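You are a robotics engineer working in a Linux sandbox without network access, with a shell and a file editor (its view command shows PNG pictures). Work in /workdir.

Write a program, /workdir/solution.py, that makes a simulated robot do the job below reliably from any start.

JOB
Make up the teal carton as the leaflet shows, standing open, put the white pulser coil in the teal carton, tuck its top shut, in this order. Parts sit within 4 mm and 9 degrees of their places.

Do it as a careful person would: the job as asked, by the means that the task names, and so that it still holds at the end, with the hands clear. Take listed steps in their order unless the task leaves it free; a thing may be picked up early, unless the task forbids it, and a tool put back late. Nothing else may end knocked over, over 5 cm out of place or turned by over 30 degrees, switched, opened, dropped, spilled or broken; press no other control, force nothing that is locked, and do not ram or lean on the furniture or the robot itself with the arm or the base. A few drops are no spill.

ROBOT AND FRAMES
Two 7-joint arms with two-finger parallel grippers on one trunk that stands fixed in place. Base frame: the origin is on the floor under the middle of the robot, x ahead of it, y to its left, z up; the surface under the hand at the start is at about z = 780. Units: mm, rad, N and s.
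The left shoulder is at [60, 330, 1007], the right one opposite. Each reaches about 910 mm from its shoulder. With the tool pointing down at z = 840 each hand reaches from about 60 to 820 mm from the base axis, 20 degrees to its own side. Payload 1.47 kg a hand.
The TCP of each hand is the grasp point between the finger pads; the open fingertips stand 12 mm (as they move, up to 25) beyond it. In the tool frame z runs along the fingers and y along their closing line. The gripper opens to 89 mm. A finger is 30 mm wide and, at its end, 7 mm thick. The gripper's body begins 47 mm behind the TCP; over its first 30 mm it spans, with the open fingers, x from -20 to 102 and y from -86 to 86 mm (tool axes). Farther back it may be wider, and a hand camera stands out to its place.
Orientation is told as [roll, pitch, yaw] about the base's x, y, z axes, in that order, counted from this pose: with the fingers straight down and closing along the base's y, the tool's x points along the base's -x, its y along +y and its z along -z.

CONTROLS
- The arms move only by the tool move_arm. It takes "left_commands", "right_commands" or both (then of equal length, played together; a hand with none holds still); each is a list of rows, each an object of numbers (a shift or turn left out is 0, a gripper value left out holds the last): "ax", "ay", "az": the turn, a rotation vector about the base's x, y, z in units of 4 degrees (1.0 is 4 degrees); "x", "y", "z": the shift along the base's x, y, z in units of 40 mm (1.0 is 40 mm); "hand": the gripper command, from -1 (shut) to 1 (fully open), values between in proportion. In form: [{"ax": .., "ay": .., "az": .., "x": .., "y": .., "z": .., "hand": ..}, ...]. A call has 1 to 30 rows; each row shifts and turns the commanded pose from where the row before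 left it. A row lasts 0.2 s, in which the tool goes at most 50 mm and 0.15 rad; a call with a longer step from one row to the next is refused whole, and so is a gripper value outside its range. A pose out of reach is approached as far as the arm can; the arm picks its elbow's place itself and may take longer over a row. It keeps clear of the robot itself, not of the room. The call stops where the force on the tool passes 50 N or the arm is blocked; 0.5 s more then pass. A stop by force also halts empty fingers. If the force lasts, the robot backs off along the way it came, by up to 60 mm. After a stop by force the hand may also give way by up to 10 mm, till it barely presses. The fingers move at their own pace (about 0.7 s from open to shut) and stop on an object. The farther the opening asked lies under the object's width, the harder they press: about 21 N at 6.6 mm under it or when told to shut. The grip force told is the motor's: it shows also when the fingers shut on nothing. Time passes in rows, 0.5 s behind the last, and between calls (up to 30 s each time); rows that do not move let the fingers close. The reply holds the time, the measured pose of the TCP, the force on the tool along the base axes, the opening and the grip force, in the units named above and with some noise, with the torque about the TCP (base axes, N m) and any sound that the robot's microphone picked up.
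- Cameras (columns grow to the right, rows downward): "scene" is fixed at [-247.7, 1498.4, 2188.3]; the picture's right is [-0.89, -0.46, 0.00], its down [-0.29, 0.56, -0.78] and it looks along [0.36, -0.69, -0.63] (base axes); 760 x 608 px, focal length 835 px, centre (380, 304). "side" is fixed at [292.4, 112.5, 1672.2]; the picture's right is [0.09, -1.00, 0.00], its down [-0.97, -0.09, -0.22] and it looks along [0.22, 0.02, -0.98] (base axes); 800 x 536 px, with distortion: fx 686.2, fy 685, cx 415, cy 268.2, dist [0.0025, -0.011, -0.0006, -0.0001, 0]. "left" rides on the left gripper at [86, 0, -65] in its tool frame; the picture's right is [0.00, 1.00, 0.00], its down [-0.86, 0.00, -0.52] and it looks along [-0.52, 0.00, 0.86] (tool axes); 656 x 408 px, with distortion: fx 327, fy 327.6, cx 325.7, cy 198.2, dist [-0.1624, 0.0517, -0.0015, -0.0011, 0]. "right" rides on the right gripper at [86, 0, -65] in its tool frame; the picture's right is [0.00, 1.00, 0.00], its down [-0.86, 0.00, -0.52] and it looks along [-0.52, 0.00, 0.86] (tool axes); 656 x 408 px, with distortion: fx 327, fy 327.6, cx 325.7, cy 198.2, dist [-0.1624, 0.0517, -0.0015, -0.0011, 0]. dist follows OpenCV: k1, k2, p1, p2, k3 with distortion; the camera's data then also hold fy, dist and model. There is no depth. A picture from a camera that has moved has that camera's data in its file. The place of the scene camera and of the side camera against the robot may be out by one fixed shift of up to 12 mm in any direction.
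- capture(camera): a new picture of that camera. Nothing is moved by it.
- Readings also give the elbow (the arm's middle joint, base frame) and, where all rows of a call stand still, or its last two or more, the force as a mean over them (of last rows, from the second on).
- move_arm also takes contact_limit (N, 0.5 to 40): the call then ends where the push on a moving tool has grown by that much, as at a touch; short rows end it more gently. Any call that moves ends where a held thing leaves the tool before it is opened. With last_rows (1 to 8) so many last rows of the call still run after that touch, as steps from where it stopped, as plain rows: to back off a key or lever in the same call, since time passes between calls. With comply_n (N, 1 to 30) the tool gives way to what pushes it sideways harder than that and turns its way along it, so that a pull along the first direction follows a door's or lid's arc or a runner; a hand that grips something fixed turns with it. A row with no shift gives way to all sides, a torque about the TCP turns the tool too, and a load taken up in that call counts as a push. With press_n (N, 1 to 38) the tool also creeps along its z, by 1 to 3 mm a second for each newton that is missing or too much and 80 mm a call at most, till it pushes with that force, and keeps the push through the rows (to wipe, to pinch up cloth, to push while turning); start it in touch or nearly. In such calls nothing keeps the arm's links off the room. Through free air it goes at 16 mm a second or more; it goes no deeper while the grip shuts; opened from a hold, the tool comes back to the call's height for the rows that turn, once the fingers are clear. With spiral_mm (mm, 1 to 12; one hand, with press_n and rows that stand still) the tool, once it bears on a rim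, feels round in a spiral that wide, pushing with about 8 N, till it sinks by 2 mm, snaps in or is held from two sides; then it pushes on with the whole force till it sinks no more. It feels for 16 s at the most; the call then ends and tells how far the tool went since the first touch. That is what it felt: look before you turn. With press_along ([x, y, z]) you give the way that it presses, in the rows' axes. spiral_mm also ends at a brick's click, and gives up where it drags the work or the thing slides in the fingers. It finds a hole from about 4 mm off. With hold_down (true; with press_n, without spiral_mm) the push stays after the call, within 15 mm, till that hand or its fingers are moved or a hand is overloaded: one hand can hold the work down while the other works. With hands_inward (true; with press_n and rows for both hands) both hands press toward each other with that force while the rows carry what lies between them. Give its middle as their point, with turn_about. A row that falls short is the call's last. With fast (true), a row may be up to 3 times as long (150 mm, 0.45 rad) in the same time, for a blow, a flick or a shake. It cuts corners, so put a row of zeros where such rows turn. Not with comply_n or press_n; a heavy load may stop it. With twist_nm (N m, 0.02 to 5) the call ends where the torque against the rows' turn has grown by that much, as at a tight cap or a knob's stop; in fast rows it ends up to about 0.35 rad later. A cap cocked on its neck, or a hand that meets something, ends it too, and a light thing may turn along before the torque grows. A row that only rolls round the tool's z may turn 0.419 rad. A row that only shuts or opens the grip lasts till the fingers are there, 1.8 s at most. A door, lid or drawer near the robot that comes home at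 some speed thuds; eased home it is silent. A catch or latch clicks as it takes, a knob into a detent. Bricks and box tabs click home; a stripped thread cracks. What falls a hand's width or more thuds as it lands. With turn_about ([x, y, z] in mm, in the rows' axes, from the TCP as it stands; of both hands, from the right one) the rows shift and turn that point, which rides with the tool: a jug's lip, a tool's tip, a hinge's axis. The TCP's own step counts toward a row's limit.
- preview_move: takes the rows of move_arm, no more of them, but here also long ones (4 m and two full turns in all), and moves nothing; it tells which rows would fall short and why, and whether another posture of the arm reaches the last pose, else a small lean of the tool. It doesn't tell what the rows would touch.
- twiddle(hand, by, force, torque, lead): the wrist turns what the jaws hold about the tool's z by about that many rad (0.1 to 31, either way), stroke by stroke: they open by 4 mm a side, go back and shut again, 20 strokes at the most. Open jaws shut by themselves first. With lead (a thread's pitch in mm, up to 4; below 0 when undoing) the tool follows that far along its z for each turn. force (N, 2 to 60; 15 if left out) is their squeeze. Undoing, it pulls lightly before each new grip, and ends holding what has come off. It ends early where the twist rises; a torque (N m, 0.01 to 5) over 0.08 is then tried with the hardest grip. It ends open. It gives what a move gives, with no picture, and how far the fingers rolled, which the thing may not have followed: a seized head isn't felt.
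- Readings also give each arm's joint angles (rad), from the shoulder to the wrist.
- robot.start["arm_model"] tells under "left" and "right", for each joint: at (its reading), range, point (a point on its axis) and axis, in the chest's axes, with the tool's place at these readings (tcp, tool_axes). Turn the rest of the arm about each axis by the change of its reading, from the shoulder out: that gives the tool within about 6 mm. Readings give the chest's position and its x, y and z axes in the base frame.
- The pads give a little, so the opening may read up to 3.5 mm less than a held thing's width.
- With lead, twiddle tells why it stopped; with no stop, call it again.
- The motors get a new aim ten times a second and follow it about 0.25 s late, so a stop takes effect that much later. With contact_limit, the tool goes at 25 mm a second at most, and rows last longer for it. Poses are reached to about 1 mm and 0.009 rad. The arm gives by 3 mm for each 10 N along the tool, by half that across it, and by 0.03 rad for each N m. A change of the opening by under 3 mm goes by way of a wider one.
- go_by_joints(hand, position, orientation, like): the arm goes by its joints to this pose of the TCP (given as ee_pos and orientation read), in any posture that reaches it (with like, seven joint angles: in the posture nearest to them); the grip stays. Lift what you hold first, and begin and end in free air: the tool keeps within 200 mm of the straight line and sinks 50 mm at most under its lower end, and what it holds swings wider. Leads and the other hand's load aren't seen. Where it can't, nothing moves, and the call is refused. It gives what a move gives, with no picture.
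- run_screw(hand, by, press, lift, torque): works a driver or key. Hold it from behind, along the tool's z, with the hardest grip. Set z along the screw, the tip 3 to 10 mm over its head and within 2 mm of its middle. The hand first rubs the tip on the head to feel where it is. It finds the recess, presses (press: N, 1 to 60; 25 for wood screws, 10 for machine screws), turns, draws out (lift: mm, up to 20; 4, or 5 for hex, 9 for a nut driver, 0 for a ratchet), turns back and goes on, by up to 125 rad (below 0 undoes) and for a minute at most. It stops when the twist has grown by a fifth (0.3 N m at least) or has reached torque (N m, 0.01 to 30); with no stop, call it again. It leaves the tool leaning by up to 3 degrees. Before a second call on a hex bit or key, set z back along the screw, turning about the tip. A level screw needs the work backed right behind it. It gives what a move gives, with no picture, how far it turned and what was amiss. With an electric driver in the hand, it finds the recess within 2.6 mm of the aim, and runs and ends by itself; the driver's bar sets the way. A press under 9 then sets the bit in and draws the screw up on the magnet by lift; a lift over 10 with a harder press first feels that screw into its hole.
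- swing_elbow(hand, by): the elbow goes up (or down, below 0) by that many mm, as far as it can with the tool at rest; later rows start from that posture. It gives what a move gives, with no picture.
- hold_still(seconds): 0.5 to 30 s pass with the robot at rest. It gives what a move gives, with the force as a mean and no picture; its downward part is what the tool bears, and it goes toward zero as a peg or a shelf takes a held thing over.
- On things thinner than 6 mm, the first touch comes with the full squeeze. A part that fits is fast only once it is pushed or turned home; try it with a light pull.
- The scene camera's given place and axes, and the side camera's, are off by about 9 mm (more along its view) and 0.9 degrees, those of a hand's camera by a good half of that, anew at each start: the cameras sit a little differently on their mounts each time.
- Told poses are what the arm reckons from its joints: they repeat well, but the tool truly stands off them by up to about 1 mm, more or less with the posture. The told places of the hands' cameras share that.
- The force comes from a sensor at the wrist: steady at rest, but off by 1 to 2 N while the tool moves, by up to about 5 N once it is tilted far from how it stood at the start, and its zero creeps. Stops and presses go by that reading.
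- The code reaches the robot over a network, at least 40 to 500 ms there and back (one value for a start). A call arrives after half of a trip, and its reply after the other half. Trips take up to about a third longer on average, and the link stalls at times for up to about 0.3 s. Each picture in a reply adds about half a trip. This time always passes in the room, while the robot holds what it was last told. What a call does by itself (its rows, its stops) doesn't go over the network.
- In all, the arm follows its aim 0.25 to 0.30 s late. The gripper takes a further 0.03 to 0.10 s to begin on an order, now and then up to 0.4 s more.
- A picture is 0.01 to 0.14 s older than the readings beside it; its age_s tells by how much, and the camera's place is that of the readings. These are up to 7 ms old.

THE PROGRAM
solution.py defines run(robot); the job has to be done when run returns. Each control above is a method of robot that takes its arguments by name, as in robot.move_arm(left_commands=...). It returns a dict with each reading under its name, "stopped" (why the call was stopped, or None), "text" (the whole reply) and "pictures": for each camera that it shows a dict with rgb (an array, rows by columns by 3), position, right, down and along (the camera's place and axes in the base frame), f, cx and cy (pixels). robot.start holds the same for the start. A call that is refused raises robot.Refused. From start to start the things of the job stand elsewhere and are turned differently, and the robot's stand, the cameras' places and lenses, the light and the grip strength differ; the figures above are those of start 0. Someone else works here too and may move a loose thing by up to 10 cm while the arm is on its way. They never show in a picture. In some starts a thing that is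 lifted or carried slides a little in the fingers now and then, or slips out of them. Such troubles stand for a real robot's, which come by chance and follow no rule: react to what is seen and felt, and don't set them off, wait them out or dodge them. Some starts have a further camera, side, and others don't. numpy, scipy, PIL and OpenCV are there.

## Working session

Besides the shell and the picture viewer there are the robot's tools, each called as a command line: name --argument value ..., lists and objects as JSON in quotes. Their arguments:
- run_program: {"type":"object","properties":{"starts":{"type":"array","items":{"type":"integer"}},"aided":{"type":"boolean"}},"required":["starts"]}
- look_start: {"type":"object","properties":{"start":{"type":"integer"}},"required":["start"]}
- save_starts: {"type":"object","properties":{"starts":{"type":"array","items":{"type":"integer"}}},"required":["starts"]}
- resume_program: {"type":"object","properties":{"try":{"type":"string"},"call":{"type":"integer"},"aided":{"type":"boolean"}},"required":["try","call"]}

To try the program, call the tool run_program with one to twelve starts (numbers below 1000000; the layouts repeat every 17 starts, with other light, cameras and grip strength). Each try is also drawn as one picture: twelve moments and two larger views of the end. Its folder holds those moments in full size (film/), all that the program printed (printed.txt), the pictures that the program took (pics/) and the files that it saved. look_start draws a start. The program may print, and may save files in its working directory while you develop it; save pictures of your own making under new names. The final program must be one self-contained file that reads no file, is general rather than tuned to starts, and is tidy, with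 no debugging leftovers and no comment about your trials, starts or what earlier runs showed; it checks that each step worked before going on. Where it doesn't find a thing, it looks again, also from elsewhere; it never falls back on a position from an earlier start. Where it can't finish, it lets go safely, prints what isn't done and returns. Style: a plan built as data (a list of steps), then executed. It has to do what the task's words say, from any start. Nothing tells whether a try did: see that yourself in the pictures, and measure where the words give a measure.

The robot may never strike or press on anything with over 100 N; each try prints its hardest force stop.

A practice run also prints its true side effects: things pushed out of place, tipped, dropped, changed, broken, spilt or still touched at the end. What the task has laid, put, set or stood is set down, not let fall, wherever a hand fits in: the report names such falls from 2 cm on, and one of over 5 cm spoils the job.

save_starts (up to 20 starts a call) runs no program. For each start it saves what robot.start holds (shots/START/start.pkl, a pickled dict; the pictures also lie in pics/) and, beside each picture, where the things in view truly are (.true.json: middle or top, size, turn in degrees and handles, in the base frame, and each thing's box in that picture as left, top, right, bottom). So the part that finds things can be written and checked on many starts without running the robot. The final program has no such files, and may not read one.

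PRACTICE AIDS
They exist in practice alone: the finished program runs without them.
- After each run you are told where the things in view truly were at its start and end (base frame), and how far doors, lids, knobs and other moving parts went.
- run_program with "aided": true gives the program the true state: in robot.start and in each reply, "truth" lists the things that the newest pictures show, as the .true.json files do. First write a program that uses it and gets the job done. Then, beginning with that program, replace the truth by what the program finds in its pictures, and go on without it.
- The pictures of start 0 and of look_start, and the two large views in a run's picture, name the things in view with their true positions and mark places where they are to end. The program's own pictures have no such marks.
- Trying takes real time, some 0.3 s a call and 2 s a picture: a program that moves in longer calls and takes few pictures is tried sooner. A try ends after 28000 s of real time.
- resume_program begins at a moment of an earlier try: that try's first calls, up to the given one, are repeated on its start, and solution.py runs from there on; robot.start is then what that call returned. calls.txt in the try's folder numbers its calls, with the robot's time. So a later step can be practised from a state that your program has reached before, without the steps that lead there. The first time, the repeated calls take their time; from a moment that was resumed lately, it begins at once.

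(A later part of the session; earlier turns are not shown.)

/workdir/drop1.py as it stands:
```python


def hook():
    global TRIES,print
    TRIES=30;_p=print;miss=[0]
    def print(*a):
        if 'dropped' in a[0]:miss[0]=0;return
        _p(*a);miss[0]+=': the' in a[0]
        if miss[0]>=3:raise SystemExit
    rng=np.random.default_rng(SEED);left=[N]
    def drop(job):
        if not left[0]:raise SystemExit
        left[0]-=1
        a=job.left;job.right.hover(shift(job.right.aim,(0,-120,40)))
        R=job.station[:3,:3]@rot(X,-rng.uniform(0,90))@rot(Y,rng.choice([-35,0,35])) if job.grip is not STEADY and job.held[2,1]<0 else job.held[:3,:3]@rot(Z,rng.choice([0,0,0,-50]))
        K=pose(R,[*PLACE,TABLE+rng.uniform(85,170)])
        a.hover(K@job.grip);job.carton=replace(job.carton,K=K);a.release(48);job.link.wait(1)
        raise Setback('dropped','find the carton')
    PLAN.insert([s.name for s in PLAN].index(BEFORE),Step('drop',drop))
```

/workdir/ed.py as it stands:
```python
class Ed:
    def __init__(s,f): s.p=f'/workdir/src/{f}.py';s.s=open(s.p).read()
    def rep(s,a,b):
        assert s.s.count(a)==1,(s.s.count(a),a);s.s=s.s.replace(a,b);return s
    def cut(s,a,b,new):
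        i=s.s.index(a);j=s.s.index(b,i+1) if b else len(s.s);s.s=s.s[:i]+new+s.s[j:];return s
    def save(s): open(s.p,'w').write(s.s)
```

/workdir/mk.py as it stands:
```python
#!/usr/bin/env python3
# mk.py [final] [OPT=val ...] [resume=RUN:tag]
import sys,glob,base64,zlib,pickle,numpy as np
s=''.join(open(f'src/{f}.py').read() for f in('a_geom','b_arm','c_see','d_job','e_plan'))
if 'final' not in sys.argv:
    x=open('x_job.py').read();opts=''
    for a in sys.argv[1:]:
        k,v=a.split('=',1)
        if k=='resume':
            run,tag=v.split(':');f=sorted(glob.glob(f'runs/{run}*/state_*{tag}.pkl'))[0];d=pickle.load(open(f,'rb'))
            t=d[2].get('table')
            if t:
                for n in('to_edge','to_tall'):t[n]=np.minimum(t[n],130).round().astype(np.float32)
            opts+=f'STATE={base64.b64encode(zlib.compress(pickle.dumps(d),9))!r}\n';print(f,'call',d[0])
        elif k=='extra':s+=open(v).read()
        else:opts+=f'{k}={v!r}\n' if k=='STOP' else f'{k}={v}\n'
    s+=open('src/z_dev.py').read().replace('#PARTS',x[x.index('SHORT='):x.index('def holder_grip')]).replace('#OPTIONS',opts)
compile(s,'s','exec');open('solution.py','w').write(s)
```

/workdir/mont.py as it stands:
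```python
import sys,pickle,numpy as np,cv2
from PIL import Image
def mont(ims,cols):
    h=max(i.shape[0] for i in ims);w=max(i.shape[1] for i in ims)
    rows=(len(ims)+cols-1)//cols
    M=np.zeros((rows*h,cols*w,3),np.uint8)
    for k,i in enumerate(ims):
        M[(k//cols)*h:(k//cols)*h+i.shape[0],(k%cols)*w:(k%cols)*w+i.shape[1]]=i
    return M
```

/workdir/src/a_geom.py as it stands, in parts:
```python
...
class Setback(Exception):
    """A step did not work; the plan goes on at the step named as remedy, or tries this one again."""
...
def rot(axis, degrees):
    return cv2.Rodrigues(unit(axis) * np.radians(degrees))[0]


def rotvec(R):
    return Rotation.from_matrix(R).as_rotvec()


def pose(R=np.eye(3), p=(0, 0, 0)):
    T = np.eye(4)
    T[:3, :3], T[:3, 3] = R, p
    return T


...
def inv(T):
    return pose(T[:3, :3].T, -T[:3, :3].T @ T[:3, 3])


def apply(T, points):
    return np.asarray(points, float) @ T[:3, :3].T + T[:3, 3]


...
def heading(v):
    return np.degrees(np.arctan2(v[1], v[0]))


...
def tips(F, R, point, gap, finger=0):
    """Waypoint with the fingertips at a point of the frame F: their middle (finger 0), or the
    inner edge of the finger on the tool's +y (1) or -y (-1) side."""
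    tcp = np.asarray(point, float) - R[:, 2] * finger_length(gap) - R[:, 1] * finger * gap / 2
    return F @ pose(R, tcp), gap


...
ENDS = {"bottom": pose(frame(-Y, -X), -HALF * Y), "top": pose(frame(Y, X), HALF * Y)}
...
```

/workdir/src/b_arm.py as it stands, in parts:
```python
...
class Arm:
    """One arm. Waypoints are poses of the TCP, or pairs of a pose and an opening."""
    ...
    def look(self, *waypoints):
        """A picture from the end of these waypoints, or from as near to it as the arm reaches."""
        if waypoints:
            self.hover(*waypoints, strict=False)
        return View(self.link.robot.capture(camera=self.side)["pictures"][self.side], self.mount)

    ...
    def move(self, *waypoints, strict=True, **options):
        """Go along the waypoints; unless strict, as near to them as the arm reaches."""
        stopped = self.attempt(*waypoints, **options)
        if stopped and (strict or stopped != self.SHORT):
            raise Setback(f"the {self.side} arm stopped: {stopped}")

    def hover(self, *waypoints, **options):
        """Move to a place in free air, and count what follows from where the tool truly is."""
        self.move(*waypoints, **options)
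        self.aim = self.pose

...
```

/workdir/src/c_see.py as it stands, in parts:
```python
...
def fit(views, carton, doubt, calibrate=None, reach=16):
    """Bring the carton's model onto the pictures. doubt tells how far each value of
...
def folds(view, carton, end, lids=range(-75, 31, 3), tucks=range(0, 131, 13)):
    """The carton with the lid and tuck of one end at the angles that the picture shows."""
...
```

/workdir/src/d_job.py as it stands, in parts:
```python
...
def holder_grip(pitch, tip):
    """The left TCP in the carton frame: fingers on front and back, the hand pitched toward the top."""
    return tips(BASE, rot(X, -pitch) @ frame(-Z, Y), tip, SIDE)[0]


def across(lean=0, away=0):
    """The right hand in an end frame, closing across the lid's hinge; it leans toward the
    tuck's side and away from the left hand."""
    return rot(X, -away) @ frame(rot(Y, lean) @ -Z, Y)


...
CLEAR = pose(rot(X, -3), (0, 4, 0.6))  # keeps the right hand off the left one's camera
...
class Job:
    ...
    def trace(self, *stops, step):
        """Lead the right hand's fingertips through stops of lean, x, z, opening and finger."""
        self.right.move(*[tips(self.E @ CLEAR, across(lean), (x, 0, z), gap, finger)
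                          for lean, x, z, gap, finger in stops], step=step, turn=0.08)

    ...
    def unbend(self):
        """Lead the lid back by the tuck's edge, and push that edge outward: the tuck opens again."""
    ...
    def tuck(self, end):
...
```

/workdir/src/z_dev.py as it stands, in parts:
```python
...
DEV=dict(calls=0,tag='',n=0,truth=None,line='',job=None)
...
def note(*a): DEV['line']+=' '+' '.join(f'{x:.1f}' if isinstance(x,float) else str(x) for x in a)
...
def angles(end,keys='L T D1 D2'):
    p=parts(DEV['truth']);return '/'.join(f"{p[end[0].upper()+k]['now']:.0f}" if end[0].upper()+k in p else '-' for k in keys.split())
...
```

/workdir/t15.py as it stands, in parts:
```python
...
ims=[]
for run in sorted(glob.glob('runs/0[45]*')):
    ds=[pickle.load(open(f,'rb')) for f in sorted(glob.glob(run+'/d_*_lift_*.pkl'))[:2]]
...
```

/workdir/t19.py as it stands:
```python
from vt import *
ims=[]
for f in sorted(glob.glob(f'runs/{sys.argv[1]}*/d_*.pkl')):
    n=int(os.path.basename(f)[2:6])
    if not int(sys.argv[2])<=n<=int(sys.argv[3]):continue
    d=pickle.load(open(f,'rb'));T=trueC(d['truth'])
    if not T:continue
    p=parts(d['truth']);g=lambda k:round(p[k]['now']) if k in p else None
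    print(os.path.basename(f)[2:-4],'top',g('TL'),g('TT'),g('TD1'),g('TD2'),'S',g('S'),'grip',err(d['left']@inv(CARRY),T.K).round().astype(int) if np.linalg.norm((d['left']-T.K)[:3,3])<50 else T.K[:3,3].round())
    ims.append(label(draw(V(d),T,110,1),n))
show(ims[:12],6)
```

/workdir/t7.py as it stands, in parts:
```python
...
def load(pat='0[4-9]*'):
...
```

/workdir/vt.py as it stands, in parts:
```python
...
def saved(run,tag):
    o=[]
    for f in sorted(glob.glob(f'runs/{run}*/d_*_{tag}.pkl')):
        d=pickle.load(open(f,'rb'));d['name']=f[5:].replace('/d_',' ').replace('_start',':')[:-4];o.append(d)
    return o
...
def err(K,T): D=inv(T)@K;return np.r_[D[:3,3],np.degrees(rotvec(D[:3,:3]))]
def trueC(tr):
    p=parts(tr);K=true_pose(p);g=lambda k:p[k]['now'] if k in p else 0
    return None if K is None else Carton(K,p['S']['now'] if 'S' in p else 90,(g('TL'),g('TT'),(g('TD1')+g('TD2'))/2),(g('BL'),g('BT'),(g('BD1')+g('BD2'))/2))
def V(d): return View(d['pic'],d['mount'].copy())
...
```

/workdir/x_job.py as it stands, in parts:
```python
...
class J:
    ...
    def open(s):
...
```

View /workdir/v/a.png

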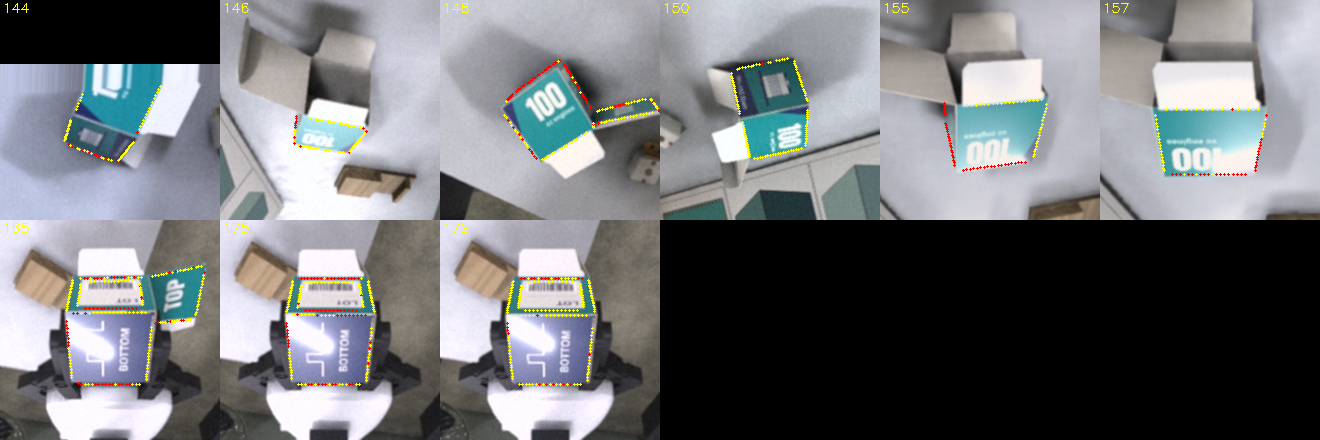

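```bash
cd /workdir && cat > p8.py <<'E'
from ed import Ed
d=Ed('d_job')
d.rep('''        place = self.carton.K[:3, 3]
        T = pose(rot(Z, heading(self.carton.K[:3, 1]) - 90), place) @ grip
''','''        place, toward_top = self.carton.K[:3, 3], self.carton.K[:3, 1]
        slope = np.clip(np.degrees(np.arcsin(toward_top[2])), -15, 30)
        T = pose(rot(Z, heading(toward_top) - 90) @ rot(X, slope), place) @ grip
''')
d.rep('''        E = K @ pose(p=apply(inv(K), self.carton.K[:3, 3]) * (0, 1, 1)) @ end
''','''        off = inv(K) @ self.carton.K
        tilt = np.degrees(rotvec(off[:3, :3])[0])
        E = K @ pose(rot(X, tilt * (abs(tilt) > 3)), off[:3, 3] * (0, 1, 1)) @ end
''')
d.rep('''        arm.hover(tips(E, across(), hinge + 75 * Z, 16))
        arm.move(tips(E, across(), hinge + 45 * Z, 16), step=10)
''','''        arm.hover(tips(E, across(), hinge + 75 * Z, 56))
        arm.move(tips(E, across(), hinge + 45 * Z, 6.5)[0], step=10)
''')
d.rep('''        self.carton = folds(arm.look(tips(E, across(), (-45, -15, 85), 16)), self.carton, end)
''','''        if self.sight_folds(end)[1] < 35:
            raise Setback("the tuck is not creased")

    def sight_folds(self, end):
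        """The angles of a lid that stands up or leans back, and of its tuck."""
        view = self.right.look(tips(self.E @ CLEAR, across(), (-45, -15, 85), 16))
        self.carton = folds(view, self.carton, end)
        return getattr(self.carton, end)[:2]
''')
d.rep('''        self.trace((22, -8, 60, 6.5, -1), (22, -12, 20, 6.5, -1), step=20)
''','''        if self.sight_folds("top")[0] > -10:
            self.unbend()
        self.trace((22, -8, 60, 6.5, -1), (22, -12, 20, 6.5, -1), step=20)
''')
d.rep('''        self.carton = replace(self.carton, top=(-60, *self.carton.top[1:]))
''','''        self.carton = replace(self.carton, top=(-72, *self.carton.top[1:]))
''')
d.save()
Ed('c_see').rep('lids=range(-75, 31, 3)','lids=range(-87, 31, 3)').save()
Ed('e_plan').rep('Job.lay_back, lasting=True','Job.lay_back').save()
Ed('z_dev').rep("if n=='crease':note('saw %.0f/%.0f'%getattr(job.carton,a[0])[:2],'true',angles(a[0],'L T'))","pass").rep("_att=Arm.attempt","""_sf=Job.sight_folds
def sight_folds(s,end):
    a=_sf(s,end);t=angles(end,'L T')
    if '-'==t[-1] or t[:2]=='-/' or abs(np.array(a)-np.array(t.split('/'),float)).max()>9 or a[1]<50:note('saw %.0f/%.0f'%a,'true',t)
    return a
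Job.sight_folds=sight_folds
_att=Arm.attempt""").save()
E
python3 p8.py;./mk.py resume=054_start2:lay_back extra=drop1.py SEED=3 N=6 'BEFORE="stand the carton"' 'PLACE=(535,10)'
```

```text
runs/054_start2/state_0122_lay_back.pkl call 122
```

resume_program --try "054_start2" --call 122 --aided true

```text
start 2: the program ran to its end; ended at 587 s after 185 calls; force stops 0; side effects: none; picture: runs/059_start2/film.png
truly, at the start (base frame, mm): white pulser coil middle [539.0, -125.0, 790.0], turned 17.0 degrees; teal carton top [524.0, 102.0, 819.0], turned 158.0 degrees; top lid middle [508.0, 179.0, 802.0], turned to 0.0 degrees (shut 90.0, open 0.0); top tuck middle [518.0, 204.0, 802.0], turned to 0.0 degrees (shut 90.0, open 0.0); carton panel middle [491.0, 137.0, 802.0], turned to 6.0 degrees (shut 0.0, open 90.0); side panel middle [491.0, 137.0, 799.0], turned to 6.0 degrees (shut 0.0, open 90.0); bottom label-side dust flap middle [478.0, 108.0, 799.0], turned to -0.0 degrees (shut 90.0, open 0.0); top far-side dust flap middle [543.0, 151.0, 800.0], turned to 0.0 degrees (shut 90.0, open 0.0); back box flap middle [565.0, -244.0, 915.0], turned to -18.0 degrees (shut 90.0, open -18.0); carton panel middle [532.0, 121.0, 800.0], turned to 6.0 degrees (shut 0.0, open 90.0); blank rest middle [514.0, 128.0, 789.0], turned -112.0 degrees; left box flap middle [456.0, -330.0, 912.0], turned to -18.0 degrees (shut 90.0, open -18.0); bottom far-side dust flap middle [521.0, 91.0, 799.0], turned to 0.0 degrees (shut 90.0, open 0.0); bottom lid middle [515.0, 80.0, 796.0], turned to -0.0 degrees (shut 90.0, open 0.0); bottom tuck middle [505.0, 54.0, 796.0], turned to -0.0 degrees (shut 90.0, open 0.0); sealed carton middle [495.0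, -283.0, 850.0], turned 0.0 degrees
truly, at the end (base frame, mm): teal carton middle [501.0, 43.0, 821.0], turned -82.0 degrees; white pulser coil middle [539.0, -125.0, 790.0], turned 17.0 degrees; teal carton top [479.0, 41.0, 841.0], turned -82.0 degrees; bottom far-side dust flap middle [479.0, 52.0, 843.0], turned to 89.4 degrees (shut 90.0, open 0.0); bottom lid middle [479.0, 41.0, 844.0], turned to 90.0 degrees (shut 90.0, open 0.0); bottom tuck middle [459.0, 38.0, 837.0], turned to 99.3 degrees (shut 90.0, open 0.0); bottom label-side dust flap middle [479.0, 29.0, 842.0], turned to 100.0 degrees (shut 90.0, open 0.0); carton panel middle [476.0, 62.0, 820.0], turned to 88.5 degrees (shut 0.0, open 90.0); carton panel middle [457.0, 36.0, 821.0], turned to 88.5 degrees (shut 0.0, open 90.0); side panel middle [482.0, 17.0, 822.0], turned to 88.5 degrees (shut 0.0, open 90.0); top far-side dust flap middle [476.0, 55.0, 789.0], turned to 27.4 degrees (shut 90.0, open 0.0); blank rest middle [514.0, 131.0, 789.0], turned -110.0 degrees; top lid middle [439.0, 31.0, 787.0], turned to -58.0 degrees (shut 90.0, open 0.0); top label-side dust flap middle [483.0, 19.0, 790.0], turned to 17.6 degrees (shut 90.0, open 0.0); top tuck middle [418.0, 28.0, 771.0], turned to 23.5 degrees (shut 90.0, open 0.0); carton leaflet middle [735.0, -29.0, 913.0], turned -90.0 degrees
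truly, parts that move: top lid turns from 90 (shut) to 0 (open) degrees: 0 at the start, -88.9 to 31.7 on the way, -58 at the end; top tuck turns from 90 (shut) to 0 (open) degrees: 0 at the start, 0 to 93.1 on the way, 23.5 at the end; carton panel turns from 0 (shut) to 90 (open) degrees: 6 at the start, 6 to 6 on the way, 6 at the end; side panel turns from 0 (shut) to 90 (open) degrees: 6 at the start, 6 to 92.6 on the way, 88.5 at the end; bottom label-side dust flap turns from 90 (shut) to 0 (open) degrees: -0 at the start, -0 to 100 on the way, 100 at the end; top far-side dust flap turns from 90 (shut) to 0 (open) degrees: 0 at the start, 0 to 27.4 on the way, 27.4 at the end; back box flap turns from 90 (shut) to -18 (open) degrees: -18 at the start, -18 to -18 on the way, -18 at the end; carton panel turns from 0 (shut) to 90 (open) degrees: 6 at the start, 6 to 6 on the way, 6 at the end
140 find_carton: locate 0.61 k0 S91 tilt11 [-1,0,-1,0,0,0]
155 lift_carton: short [586. -41. 893.] -120 [-18.   7.  26.] [ 0.6  1.   0.3  0.6 -0.3  1.8 -1.4]
165 square: q0.84 [ 0  4  1 -1  0 -1]
turn the carton over: the carton has slid in the fingers
229 find_carton: locate 0.24 k3 S90 tilt-0 [0,17,-22,4,21,6] locate 0.45 k3 S90 tilt-0 [2,1,0,0,0,0]
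find the carton: the carton is not in sight
258 find_carton: locate 0.46 k3 S90 tilt-0 [1,1,-1,-1,0,0]
275 lift_carton: refit 0.75 k3 S90 tilt-0 [0,0,0,0,0,0]
284 square: M0.68@291 short [475.  56. 945.] -76 [-2.  7. -4.] [ 0.1  0.4 -0.   2.5  1.9  1.7  0.3]
square the carton: the left arm stopped: it fell short
296 square: short [464. 102. 933.] -76 [ 2. -8.  5.] [ 0.   0.4 -0.1  2.5  1.9  1.8  0.3]
square the carton: the left hand has missed its grip
calls 307 t 587
```

```bash
cd /workdir && python3 t19.py 059 160 228; python3 - <<'E'
from vt import *
L=pickle.load(open('runs/059_start2/log.pkl','rb'))
for c,tag,n,k,o in L:
    if 285<=c<=293 and n!='capture':print(c,list(k)[0][:5],len(list(k.values())[0]),'gaps',o['left_finger_gap'],o['right_finger_gap'],'Fl',o['left_contact_force'],np.round(o['left_ee_pos']),'Fr',o['right_contact_force'],np.round(o['right_ee_pos']),np.round(np.degrees(o['right_orientation'])),[l[:150] for l in o['text'].split('\n') if 'short' in l])
E
```

```text
0168_square top -63 64 0 -34 S 90 grip [ 1 -1  0 -1  0  0]
0178_square top 2 64 0 -34 S 90 grip [ 1  3  0 -1  0  0]
0190_turn_over top -5 64 0 -34 S 93 grip [-1  5 14 -8  0  0]
0194_turn_over top -4 64 0 -34 S 93 grip [ 1  4 14 -8  0  0]
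0207_turn_over top -5 64 0 -34 S 91 grip [-1  4 13 -9  1 -1]
0209_lay_back top -5 64 0 -34 S 91 grip [-1  4 13 -9  1 -1]
285 right 11 gaps 45.6 60.5 Fl [0.7, 1.2, 0.2] [475.  56. 945.] Fr [0.5, -0.4, -0.4] [ 480.   37. 1078.] [ -0.  -0. 104.] []
286 right 7 gaps 45.6 60.5 Fl [0.5, 1.1, 0.2] [475.  56. 945.] Fr [0.6, -0.7, 0.1] [480.  39. 995.] [  0.  -0. 104.] []
287 right 1 gaps 45.6 45.6 Fl [2.1, 1.5, -0.5] [475.  56. 945.] Fr [-0.8, -1.2, 0.2] [479.  38. 996.] [  0.  -0. 104.] []
288 left_ 1 gaps 65.6 45.6 Fl [0.6, 0.9, -0.1] [475.  56. 945.] Fr [0.4, -0.5, -0.1] [479.  38. 996.] [  0.  -0. 104.] []
289 left_ 4 gaps 65.6 45.6 Fl [0.2, 0.7, 0.2] [462. 108. 931.] Fr [0.6, -0.6, -0.2] [479.  38. 996.] [  0.  -0. 104.] []
290 right 13 gaps 65.6 45.6 Fl [0.6, 0.9, 0.3] [462. 108. 931.] Fr [0.4, -0.5, -0.5] [480.  38. 985.] [   0.   -0. -166.] []
291 left_ 6 gaps 68.9 47.5 Fl [-6.1, 13.2, 0.2] [473.  63. 942.] Fr [6.6, -12.8, 4.5] [487.  30. 987.] [   2.    0. -166.] []
292 right 1 gaps 65.6 57.5 Fl [0.4, 0.9, 0.3] [476.  55. 946.] Fr [0.6, -0.6, -0.1] [478.  40. 984.] [   1.    0. -166.] []
293 right 5 gaps 65.6 57.5 Fl [0.3, 1.1, 0.2] [476.  56. 946.] Fr [0.5, -1.0, -0.6] [ 478.   40. 1069.] [   1.    0. -166.] []
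```

```bash
cd /workdir && cat > t20.py <<'E'
from vt import *
for run in sorted(glob.glob(sys.argv[1])):
    out=[]
    for tag in('square','tuckb','turn_over','steady','tuckt'):
        ds=[pickle.load(open(f,'rb')) for f in sorted(glob.glob(run+f'/d_*_{tag}.pkl'))]
        ds=[d for d in ds if d['side']=='right' and trueC(d['truth'])]
        if not ds:continue
        for d in ([ds[-1]] if tag[:4]!='tuck' else ds[1:2]):
            T=trueC(d['truth']);v=V(d);c,q=fit([v],T,(3,3,3,1,1,1,1),reach=8)
            out.append(f"{tag[:5]} {((c.K-T.K)[:3,3]).round(1).tolist()}".replace(', ',','))
    if out:print(run[5:],d['mount'][:3].round(1),*out)
E
python3 t20.py 'runs/05[34]*'
```

```text
053_start0 [-3.4 -1.2 -6.4] squar [-1.1,0.2,-1.9] tuckb [-0.4,-0.4,-1.3] turn_ [-1.1,0.3,-1.8] stead [-0.8,0.5,-2.3] tuckt [-0.8,-0.4,-1.3]
053_start2 [-0.7 -1.5  1.5] squar [0.0,0.0,-1.9] tuckb [1.0,-0.2,-0.7] turn_ [-0.0,-0.2,-1.9]
053_start3 [ 0.1  1.3 -7.1] squar [-0.3,1.3,-0.7] tuckb [-0.4,0.1,0.8] turn_ [-0.3,1.2,-0.7]
053_start5 [  2.7  -0.6 -10. ] squar [-0.2,1.0,-0.9] tuckb [-0.2,0.1,0.3] turn_ [-0.2,0.3,-1.0]
053_start7 [-0.7  2.5 -0.1] squar [0.2,0.4,-0.9] tuckb [-0.4,-0.6,0.8] turn_ [0.1,0.1,-1.3]
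054_start0 [-3.4 -1.1 -6.4] squar [-0.9,0.6,-1.4] tuckb [-0.8,0.3,-1.8] turn_ [-1.0,0.1,-1.4]
054_start10 [ -1.2   1.7 -10.4] squar [-0.4,1.1,-0.8] tuckb [-0.4,0.5,-0.7] turn_ [-0.6,0.5,-0.8] stead [-1.0,1.0,-1.1] tuckt [-0.7,0.7,-0.2]
054_start12 [-2.1 -0.1  1.6] squar [-1.0,1.0,-0.6] tuckb [-0.7,0.2,0.4] turn_ [-0.7,0.8,-1.0] stead [-0.6,0.4,-0.7]
054_start2 [-0.5 -1.8  1.5] squar [-0.1,0.1,-2.4] tuckb [0.4,-0.5,-1.5] turn_ [-0.3,-0.4,-2.3] stead [-0.0,-0.2,-2.5] tuckt [0.5,-0.9,-1.5]
```

```bash
cd /workdir && cat > t21.py <<'E'
from vt import *
rows=[]
for run in sorted(glob.glob('runs/0[45]*')):
    for tag,end in(('square','bottom'),('turn_over','top')):
        ds=[pickle.load(open(f,'rb')) for f in sorted(glob.glob(run+f'/d_*_{tag}.pkl'))]
        ds=[d for d in ds if d['side']=='right' and trueC(d['truth'])]
        if not ds or run[5:8] in('055','056','057','058','059'):continue
        rows.append((run[5:],end,ds[-1]))
def test(doubt,show=False):
    E=[]
    for run,end,d in rows:
        T=trueC(d['truth']);c,q=fit([V(d)],replace(T,corner=90),doubt)
        E.append(np.r_[err(c.K@ENDS[end],T.K@ENDS[end]),c.corner-T.corner])
    E=np.array(E)
    for end in ENDS:
        m=[r[1]==end for r in rows];print(end,sum(m),'mean',E[m].mean(0),'sd',E[m].std(0),'z',np.sort(E[m][:,2]).round(1)[[0,1,-2,-1]])
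test((1.5,3,3,3,1,1,4));test((1.5,3,3,1,1,1,2));test((1.5,1,3,1,1,1,2))
E
python3 t21.py
```

```text
bottom 22 mean [ 0.2 -0.6 -1.   0.1 -0.  -0.1  0.2] sd [0.6 0.4 0.6 0.4 0.1 0.1 0.3] z [-2.3 -2.2 -0.1  0.3]
top 13 mean [ 0.3 -0.6 -1.5  0.4 -0.  -0.  -0.1] sd [0.4 0.5 0.5 0.3 0.1 0.1 0.1] z [-2.5 -2.2 -1.1 -0.9]
bottom 22 mean [ 0.2 -0.5 -0.9  0.1 -0.  -0.1  0.1] sd [0.6 0.4 0.6 0.3 0.1 0.1 0.3] z [-2.4 -1.9 -0.2  0.4]
top 13 mean [ 0.3 -0.5 -1.3  0.2 -0.  -0.  -0.1] sd [0.3 0.5 0.4 0.2 0.1 0.2 0.3] z [-2.2 -1.9 -0.8 -0.8]
bottom 22 mean [ 0.2 -0.1 -0.3 -0.  -0.  -0.1  0.1] sd [0.6 0.5 0.2 0.3 0.1 0.1 0.3] z [-0.6 -0.6 -0.1  0.2]
top 13 mean [ 0.3  0.2 -0.4  0.  -0.  -0.  -0.1] sd [0.3 0.6 0.1 0.2 0.1 0.2 0.3] z [-0.6 -0.6 -0.3 -0.2]
```

```bash
cd /workdir && cat > p9.py <<'E'
from ed import Ed
d=Ed('d_job')
d.rep('holder_grip(15, (0, -2, -4)), holder_grip(25, (0, -2, 9))','holder_grip(15, (0, -3.5, -4)), holder_grip(25, (0, -3.5, 9))')
d.rep('''        """Look at the held carton's label side; returns the view, and how far the carton is off its place."""''','''        """Look at the held carton from both hands; returns the right one's view, and how far the
        carton is off its place."""''')
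d.rep('''fit([view], replace(self.carton, K=K), doubt)''','''fit([self.left.look(), view], replace(self.carton, K=K), doubt)''')
d.rep('''        view = arm.look(tips(K @ ENDS[end], across(away=20), (0, 15, 80), arm.opening))
        self.carton, share = fit([self.left.look(), view], replace(self.carton, K=K), doubt)
''','''        views = [self.left.look(), arm.look(tips(K @ ENDS[end], across(away=20), (0, 15, 80), arm.opening))]
        self.carton, share = fit(views, replace(self.carton, K=K), doubt)
''').rep('return view, off[:3, 3]','return views[1], off[:3, 3]')
d.rep('if likeness > 0.45:','if likeness > 0.4:')
d.save()
Ed('z_dev').rep("def wrap_step(step):","""_in=Job.inspect
def inspect(s,end,*a):
    r=_in(s,end,*a);T=trueC(DEV['truth'])
    if T and INSPECT:note('E'+str(err(s.E,T.K@ENDS[end])[:3].round(1).tolist()).replace(' ',''),'off'+str(err(s.held,T.K)[:4].round().astype(int).tolist()).replace(' ',''))
    return r
Job.inspect=inspect;INSPECT=0
def wrap_step(step):""").save()
E
python3 p9.py;./mk.py INSPECT=1
```

```text
(no output)
```

run_program --starts '[2,0,14]' --aided true

```text
start 2: the program ran to its end; ended at 376 s after 237 calls; force stops 0; side effects: none; picture: runs/060_start2/film.png
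truly, at the start (base frame, mm): white pulser coil middle [539.0, -125.0, 790.0], turned 17.0 degrees; teal carton top [524.0, 102.0, 819.0], turned 158.0 degrees; top lid middle [508.0, 179.0, 802.0], turned to 0.0 degrees (shut 90.0, open 0.0); top tuck middle [518.0, 204.0, 802.0], turned to 0.0 degrees (shut 90.0, open 0.0); carton panel middle [491.0, 137.0, 802.0], turned to 6.0 degrees (shut 0.0, open 90.0); side panel middle [491.0, 137.0, 799.0], turned to 6.0 degrees (shut 0.0, open 90.0); bottom label-side dust flap middle [478.0, 108.0, 799.0], turned to -0.0 degrees (shut 90.0, open 0.0); top far-side dust flap middle [543.0, 151.0, 800.0], turned to 0.0 degrees (shut 90.0, open 0.0); back box flap middle [565.0, -244.0, 915.0], turned to -18.0 degrees (shut 90.0, open -18.0); carton panel middle [532.0, 121.0, 800.0], turned to 6.0 degrees (shut 0.0, open 90.0); blank rest middle [514.0, 128.0, 789.0], turned -112.0 degrees; left box flap middle [456.0, -330.0, 912.0], turned to -18.0 degrees (shut 90.0, open -18.0); bottom far-side dust flap middle [521.0, 91.0, 799.0], turned to 0.0 degrees (shut 90.0, open 0.0); bottom lid middle [515.0, 80.0, 796.0], turned to -0.0 degrees (shut 90.0, open 0.0); bottom tuck middle [505.0, 54.0, 796.0], turned to -0.0 degrees (shut 90.0, open 0.0); sealed carton middle [495.0, -283.0, 850.0], turned 0.0 degrees
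truly, at the end (base frame, mm): teal carton middle [506.0, 11.0, 803.0], turned -81.0 degrees; white pulser coil middle [528.0, 15.0, 792.0], turned -71.0 degrees; teal carton top [528.0, 14.0, 783.0], turned -81.0 degrees; blank rest middle [514.0, 120.0, 789.0], turned -107.0 degrees; top far-side dust flap middle [527.0, 26.0, 825.0], turned to 89.3 degrees (shut 90.0, open 0.0); carton panel middle [524.0, 37.0, 803.0], turned to 91.4 degrees (shut 0.0, open 90.0); top lid middle [528.0, 15.0, 826.0], turned to 90.0 degrees (shut 90.0, open 0.0); top label-side dust flap middle [528.0, 3.0, 823.0], turned to 100.0 degrees (shut 90.0, open 0.0); top tuck middle [508.0, 12.0, 819.0], turned to 101.2 degrees (shut 90.0, open 0.0); carton panel middle [550.0, 19.0, 803.0], turned to 91.4 degrees (shut 0.0, open 90.0); bottom far-side dust flap middle [525.0, 26.0, 781.0], turned to 89.4 degrees (shut 90.0, open 0.0); side panel middle [531.0, -7.0, 803.0], turned to 91.4 degrees (shut 0.0, open 90.0); bottom tuck middle [548.0, 17.0, 787.0], turned to 100.9 degrees (shut 90.0, open 0.0); bottom lid middle [528.0, 14.0, 780.0], turned to 90.0 degrees (shut 90.0, open 0.0); bottom label-side dust flap middle [530.0, 4.0, 781.0], turned to 89.3 degrees (shut 90.0, open 0.0); carton leaflet middle [735.0, -29.0, 913.0], turned -90.0 degrees
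truly, parts that move: top lid turns from 90 (shut) to 0 (open) degrees: 0 at the start, -91.9 to 90 on the way, 90 at the end; top tuck turns from 90 (shut) to 0 (open) degrees: 0 at the start, 0 to 105.2 on the way, 101.2 at the end; carton panel turns from 0 (shut) to 90 (open) degrees: 6 at the start, 6 to 6 on the way, 6 at the end; side panel turns from 0 (shut) to 90 (open) degrees: 6 at the start, 6 to 132.3 on the way, 91.4 at the end; bottom label-side dust flap turns from 90 (shut) to 0 (open) degrees: -0 at the start, -0 to 100 on the way, 89.3 at the end; top far-side dust flap turns from 90 (shut) to 0 (open) degrees: 0 at the start, 0 to 100 on the way, 89.3 at the end; back box flap turns from 90 (shut) to -18 (open) degrees: -18 at the start, -18 to -18 on the way, -18 at the end; carton panel turns from 0 (shut) to 90 (open) degrees: 6 at the start, 6 to 6 on the way, 6 at the end
2 survey: spot [527.  14.] 14 mount [-0.6 -1.6  2. ] coil err [ 1.  -0.7]
54 square: E[-0.8,0.4,-1.5] off[1,-1,-1,0] E[-1.0,0.3,-1.9] off[1,2,0,0]
83 tuckb: E[-1.0,0.3,-1.3] off[1,2,0,1] lid-29(-30) 90(89) 98(96) 98(96) 110(108)
tuck the bottom shut: the tuck does not point at the slot
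106 tuckb: E[-0.6,0.2,-2.1] off[1,2,0,1] lid-45(-45) 96(96) 99(99) 102(102) E[-0.5,0.3,-1.2] off[1,2,0,1] lid90(90) 90/102/89/100
128 turn_over: E[-0.2,1.1,-0.2] off[-1,0,0,0]
171 pick_coil: coil err [1.1 0.1]
179 put_coil: q0.54 [ 0 -1 -2  0 -1  0] in K [  0.1 -11.5   0.5] 8.0 0 seen [ 0.1 -0.6] -63/68/0/-40
187 steady: E[0.0,0.6,-2.6] off[-1,-2,-1,0]
206 tuckt: E[-0.6,1.5,-0.3] off[-1,-2,-1,0] lid-72(-61) 94(92) 94(92) 97(96) 108(105) E[-0.7,1.4,-0.2] off[-1,-2,-1,0] lid91(90) 90/101/89/100
The coil is in the carton, and the carton is shut.
calls 237 t 376

start 0: the program ran to its end; ended at 369 s after 228 calls; force stops 0; side effects: none; picture: runs/060_start0/film.png
truly, at the start (base frame, mm): white pulser coil middle [490.0, 47.0, 790.0], turned -53.0 degrees; teal carton top [603.0, 192.0, 819.0], turned -167.0 degrees; back box flap middle [565.0, -144.0, 915.0], turned to -18.0 degrees (shut 90.0, open -18.0); left box flap middle [456.0, -230.0, 912.0], turned to -18.0 degrees (shut 90.0, open -18.0); sealed carton middle [495.0, -183.0, 850.0], turned 0.0 degrees; sealed carton middle [542.0, -183.0, 850.0], turned 0.0 degrees; sealed carton middle [495.0, -230.0, 850.0], turned 0.0 degrees; sealed carton middle [588.0, -183.0, 850.0], turned 0.0 degrees; top tuck middle [540.0, 272.0, 802.0], turned to 0.0 degrees (shut 90.0, open 0.0); sealed carton middle [542.0, -230.0, 850.0], turned 0.0 degrees; top lid middle [546.0, 245.0, 802.0], turned to 0.0 degrees (shut 90.0, open 0.0); carton panel middle [556.0, 202.0, 802.0], turned to 6.0 degrees (shut 0.0, open 90.0); sealed carton middle [588.0, -230.0, 850.0], turned 0.0 degrees; sealed carton middle [635.0, -183.0, 850.0], turned 0.0 degrees; side panel middle [556.0, 202.0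, 799.0], turned to 6.0 degrees (shut 0.0, open 90.0); sealed carton middle [495.0, -276.0, 850.0], turned 0.0 degrees
truly, at the end (base frame, mm): teal carton middle [450.0, 140.0, 803.0], turned -76.0 degrees; white pulser coil middle [472.0, 145.0, 792.0], turned -75.0 degrees; teal carton top [471.0, 145.0, 783.0], turned -76.0 degrees; top far-side dust flap middle [470.0, 156.0, 825.0], turned to 89.3 degrees (shut 90.0, open 0.0); carton panel middle [466.0, 167.0, 803.0], turned to 89.7 degrees (shut 0.0, open 90.0); top lid middle [471.0, 145.0, 826.0], turned to 90.0 degrees (shut 90.0, open 0.0); top tuck middle [452.0, 140.0, 819.0], turned to 101.4 degrees (shut 90.0, open 0.0); carton panel middle [493.0, 151.0, 803.0], turned to 89.7 degrees (shut 0.0, open 90.0); bottom far-side dust flap middle [468.0, 156.0, 781.0], turned to 89.3 degrees (shut 90.0, open 0.0); side panel middle [477.0, 124.0, 803.0], turned to 89.7 degrees (shut 0.0, open 90.0); bottom tuck middle [491.0, 150.0, 787.0], turned to 103.6 degrees (shut 90.0, open 0.0); bottom lid middle [471.0, 145.0, 780.0], turned to 90.0 degrees (shut 90.0, open 0.0); bottom label-side dust flap middle [475.0, 135.0, 781.0], turned to 89.4 degrees (shut 90.0, open 0.0); blank rest middle [580.0, 208.0, 789.0], turned -77.0 degrees; carton leaflet middle [743.0, 130.0, 913.0], turned -89.0 degrees; back box flap middle [565.0, -144.0, 915.0], turned to -18.0 degrees (shut 90.0, open -18.0)
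truly, parts that move: back box flap turns from 90 (shut) to -18 (open) degrees: -18 at the start, -18 to -18 on the way, -18 at the end; left box flap turns from 90 (shut) to -18 (open) degrees: -18 at the start, -18 to -18 on the way, -18 at the end; top tuck turns from 90 (shut) to 0 (open) degrees: 0 at the start, 0 to 101.4 on the way, 101.4 at the end; top lid turns from 90 (shut) to 0 (open) degrees: 0 at the start, -88 to 90 on the way, 90 at the end; carton panel turns from 0 (shut) to 90 (open) degrees: 6 at the start, 6 to 6 on the way, 6 at the end; side panel turns from 0 (shut) to 90 (open) degrees: 6 at the start, 6 to 90.6 on the way, 89.7 at the end; right box flap turns from 90 (shut) to -18 (open) degrees: -18 at the start, -18 to -18 on the way, -18 at the end; front box flap turns from 90 (shut) to -18 (open) degrees: -18 at the start, -18 to -18 on the way, -18 at the end
2 survey: spot [473. 146.] 14 mount [-3.4 -1.1 -6.5] coil err [ 0.  -0.7]
54 square: E[-0.1,0.1,-0.7] off[0,0,0,0] E[-0.0,-0.3,-0.8] off[0,1,1,0]
69 creaseb: saw -24/45 true -25/49
83 tuckb: E[-0.3,-1.3,-1.6] off[0,1,1,0] lid-24(-26) 92(91) 94(94) 102(104) E[0.5,-1.9,-2.8] off[0,1,1,0] lid90(90) 90/104/89/100
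105 turn_over: E[0.6,0.8,-0.0] off[0,3,0,-1]
148 pick_coil: coil err [-0.9 -0.5]
156 put_coil: in K [ -0.7 -11.5  -0.7] 1.0 0 seen [ 0.8 -0.7] -84/60/0/-36
164 steady: E[0.7,-0.1,-1.4] off[0,-2,-1,-1]
183 tuckt: E[0.8,0.1,-0.6] off[0,-2,0,-1] lid-72(-85) M0.66@190 short [474. 139. 856.] -76 [12.  3. 19.] [ 0.6  0.5  0.3  1.7 -0.3  0.7  2.4]
tuck the top shut: the right arm stopped: it fell short
191 tuckt: short [485. 142. 945.] -77 [-11.  -4. -19.] [ 0.6  0.4  0.3  1.7 -0.3  0.9  2.4] E[0.7,0.6,-0.2] off[0,-1,-1,-1] lid-72(-25) 94(92) 94(92) 94(92) 96(92) 97(96) 98(97) 102(101) E[0.6,0.7,0.1] off[0,-2,-1,-1] lid91(90) 90/101/89/-
The coil is in the carton, and the carton is shut.
calls 228 t 369

start 14: the program ran to its end; ended at 172 s after 111 calls; force stops 0; side effects: none; picture: runs/060_start14/film.png
truly, at the start (base frame, mm): white pulser coil middle [573.0, -77.0, 790.0], turned 130.0 degrees; teal carton top [600.0, 33.0, 819.0], turned -166.0 degrees; top tuck middle [536.0, 113.0, 802.0], turned to 0.0 degrees (shut 90.0, open 0.0); top lid middle [542.0, 86.0, 802.0], turned to 0.0 degrees (shut 90.0, open 0.0); top far-side dust flap middle [587.0, 84.0, 800.0], turned to 0.0 degrees (shut 90.0, open 0.0); carton panel middle [553.0, 43.0, 802.0], turned to 6.0 degrees (shut 0.0, open 90.0); side panel middle [553.0, 43.0, 799.0], turned to 6.0 degrees (shut 0.0, open 90.0); back box flap middle [565.0, -344.0, 915.0], turned to -18.0 degrees (shut 90.0, open -18.0); carton panel middle [596.0, 53.0, 800.0], turned to 6.0 degrees (shut 0.0, open 90.0); bottom label-side dust flap middle [559.0, 11.0, 799.0], turned to -0.0 degrees (shut 90.0, open 0.0); blank rest middle [577.0, 48.0, 789.0], turned -76.0 degrees; left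 box flap middle [456.0, -430.0, 912.0], turned to -18.0 degrees (shut 90.0, open -18.0); bottom far-side dust flap middle [604.0, 22.0, 799.0], turned to 0.0 degrees (shut 90.0, open 0.0); sealed carton middle [495.0, -383.0, 850.0], turned 0.0 degrees; bottom lid middle [606.0, 10.0, 796.0], turned to -0.0 degrees (shut 90.0, open 0.0); bottom tuck middle [613.0, -17.0, 796.0], turned to -0.0 degrees (shut 90.0, open 0.0)
truly, at the end (base frame, mm): teal carton middle [631.0, 61.0, 796.0], turned 179.0 degrees; white pulser coil middle [573.0, -77.0, 790.0], turned 130.0 degrees; teal carton top [631.0, 40.0, 819.0], turned 179.0 degrees; left box flap middle [456.0, -430.0, 912.0], turned to -18.0 degrees (shut 90.0, open -18.0); back box flap middle [565.0, -344.0, 915.0], turned to -18.0 degrees (shut 90.0, open -18.0); sealed carton middle [495.0, -383.0, 850.0], turned 0.0 degrees; sealed carton middle [495.0, -430.0, 850.0], turned 0.0 degrees; sealed carton middle [542.0, -430.0, 850.0], turned 0.0 degrees; sealed carton middle [495.0, -476.0, 850.0], turned 0.0 degrees; front box flap middle [565.0, -516.0, 915.0], turned to -18.0 degrees (shut 90.0, open -18.0); sealed carton middle [542.0, -476.0, 850.0], turned 0.0 degrees; sealed carton middle [588.0, -430.0, 850.0], turned 0.0 degrees; sealed carton middle [635.0, -383.0, 850.0], turned 0.0 degrees; full outer box middle [565.0, -430.0, 830.0], turned 0.0 degrees; right box flap middle [674.0, -430.0, 912.0], turned to -18.0 degrees (shut 90.0, open -18.0); sealed carton middle [588.0, -476.0, 850.0], turned 0.0 degrees
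truly, parts that move: top tuck turns from 90 (shut) to 0 (open) degrees: 0 at the start, 0 to 0 on the way, 0 at the end; top lid turns from 90 (shut) to 0 (open) degrees: 0 at the start, 0 to 1.8 on the way, 1.8 at the end; top far-side dust flap turns from 90 (shut) to 0 (open) degrees: 0 at the start, 0 to 0 on the way, 0 at the end; carton panel turns from 0 (shut) to 90 (open) degrees: 6 at the start, 6 to 6 on the way, 6 at the end; side panel turns from 0 (shut) to 90 (open) degrees: 6 at the start, 5.7 to 40.1 on the way, 24.2 at the end; back box flap turns from 90 (shut) to -18 (open) degrees: -18 at the start, -18 to -18 on the way, -18 at the end; carton panel turns from 0 (shut) to 90 (open) degrees: 6 at the start, 6 to 6 on the way, 6 at the end; bottom label-side dust flap turns from 90 (shut) to 0 (open) degrees: -0 at the start, -0 to -0 on the way, -0 at the end
2 survey: spot [ 527. -178.] 23 mount [-2.1  1.3  0.2] coil err [-1.3  0.3]
45 lift_carton: refit 0.98 k3 S24 tilt-0 [0,1,0,0,0,0]
lift the carton: the carton does not lie open
52 find_blank: q0.54 [  7  41 -17  89   0   0] q0.42 [ 7  8 -1  6  0  0] q0.52 [ 7  3 -1  6  0  0]
find the blank: the flat carton is not in sight
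67 find_blank: q0.54 [ 7 -1  6 -3  0  0] q0.40 [ 7  8 -1  6  0  0]
find the blank: the flat carton is not in sight
82 find_blank: q0.54 [ 7 -1  5 -3  0  0] q0.42 [ 7  8 -1  6  0  0]
find the blank: the flat carton is not in sight
97 find_blank: q0.54 [ 7 -1  5 -3  0  0] q0.37 [ 7  8 -1  6  0  0]
find the blank: the flat carton is not in sight
Not done: find the blank, measure the blank, open the blank, lift the carton, square the carton, crease the bottom tuck, fold the bottom dust flaps, tuck the bottom shut, turn the carton over, crease the top tuck, lay the top lid back, widen the opening, stand the carton, pick up the coil, put the coil in, steady the carton, fold the top dust flaps, tuck the top shut, let go
calls 111 t 172
```

```bash
cd /workdir && python3 - <<'E'
from vt import *
for run,lo,hi in(('060_start14',35,44),('060_start2',38,43),('054_start14',38,43)):
  L=pickle.load(open(f'runs/{run}/log.pkl','rb'));print(run)
  for c,tag,n,k,o in L:
    if lo<=c<=hi and n=='move_arm':print(c,tag[:4],len(list(k.values())[0]),'t',o['clock'],'gap',o['left_finger_gap'],'gf',o['left_grip_force'],'F',o['left_contact_force'],np.round(o['left_ee_pos']),(o['stopped'] or '')[:50])
L=pickle.load(open(f'runs/060_start0/log.pkl','rb'))
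for c,tag,n,k,o in L:
    if 187<=c<=191 and n=='move_arm':print(c,len(list(k.values())[0]),'gap',o['right_finger_gap'],'F',o['right_contact_force'],o['right_moment'],'Fl',o['left_contact_force'],np.round(o['right_ee_pos']),o['text'][:330] if c==190 else '')
E
ls runs/060_start14/film | head -20
```

```text
060_start14
35 open 7 t 57.5 gap 88.7 gf 0.0 F [0.1, -0.1, -0.1] [567.  46. 809.] 
37 open 11 t 60.9 gap 88.7 gf 0.0 F [-0.2, -0.1, -0.4] [578.  49. 799.] 
38 open 1 t 62.1 gap 88.4 gf 20.2 F [-0.7, 0.6, 2.1] [579.  49. 800.] 
39 open 2 t 63.6 gap 36.7 gf 0.0 F [-0.4, 0.4, -0.8] [598.  54. 851.] stopped in row 2 (left hand): the held thing left 
40 open 1 t 64.6 gap 36.7 gf 0.1 F [-0.5, 0.8, -0.6] [598.  54. 852.] 
41 open 2 t 65.8 gap 36.7 gf 0.0 F [0.3, 0.4, -0.1] [588.  52. 847.] 
43 open 10 t 70.8 gap 75.5 gf 0.0 F [-0.1, 0.4, -0.3] [588.  51. 830.] 
060_start2
38 open 1 t 61.2 gap 87.5 gf 27.3 F [-1.2, 0.4, 4.0] [517. 127. 802.] 
39 open 2 t 62.8 gap 36.7 gf 0.0 F [0.4, -0.4, 0.1] [535. 121. 852.] 
40 open 2 t 64.2 gap 36.7 gf 0.1 F [0.1, -0.4, -0.1] [526. 124. 847.] stopped in row 2 (left hand): the held thing left 
41 open 1 t 65.1 gap 36.7 gf 0.1 F [-0.1, -0.5, 0.1] [525. 124. 847.] 
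43 open 10 t 70.1 gap 75.9 gf 0.0 F [-0.4, -0.2, 0.0] [525. 123. 830.] 
054_start14
38 open 1 t 66.7 gap 87.7 gf 19.8 F [-0.9, 1.2, 2.4] [580.  49. 800.] 
39 open 2 t 68.5 gap 37.1 gf 0.2 F [-0.1, 0.6, -0.4] [598.  54. 851.] 
40 open 2 t 69.9 gap 37.1 gf 0.4 F [-0.2, -0.4, -0.1] [590.  52. 846.] stopped in row 2 (left hand): the held thing left 
41 open 1 t 70.9 gap 37.1 gf 0.1 F [0.4, 0.1, -0.4] [588.  52. 848.] 
43 open 10 t 75.9 gap 76.2 gf 0.0 F [-0.2, 0.6, -0.5] [588.  52. 831.] 
187 4 gap 86.4 F [0.1, 0.2, 0.0] [-0.04, 0.02, 0.01] Fl [-0.7, -0.6, 0.0] [505. 144. 900.] 
188 1 gap 86.4 F [0.0, 0.2, 0.1] [-0.04, 0.0, 0.0] Fl [-0.5, -0.5, 0.1] [505. 144. 900.] 
189 6 gap 86.4 F [-0.2, 0.1, 0.7] [-0.03, -0.04, 0.01] Fl [-0.6, -0.3, 0.3] [504. 148. 840.] 
190 16 gap 46.8 F [10.1, 1.9, 17.6] [0.14, -0.65, 0.01] Fl [-4.8, -1.2, 0.2] [485. 142. 875.] clock: 319.6
left_ee_pos: [462.2, 172.6, 808.0]
left_orientation: [0.003, 1.115, 1.815]
left_contact_force: [-4.8, -1.2, 0.2]
left_moment: [0.18, -0.06, -0.17]
left_finger_gap: 45.6
left_grip_force: 20.4
left_joint angles: [-0.019, 0.293, -0.045, 2.487, 1.567, 1.096, -2.735]
left_elbow: [195.0, 335.0, 1272.2]
right_ee_pos: [485.
191 5 gap 42.4 F [-0.1, 0.1, -0.1] [-0.02, -0.02, -0.01] Fl [-0.7, -0.3, 0.2] [475. 138. 926.] 
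00_0s.png
01_12s.png
02_31s.png
03_43s.png
04_55s.png
05_73s.png
06_83s.png
07_100s.png
08_114s.png
09_132s.png
10_155s.png
11_172s.png
```

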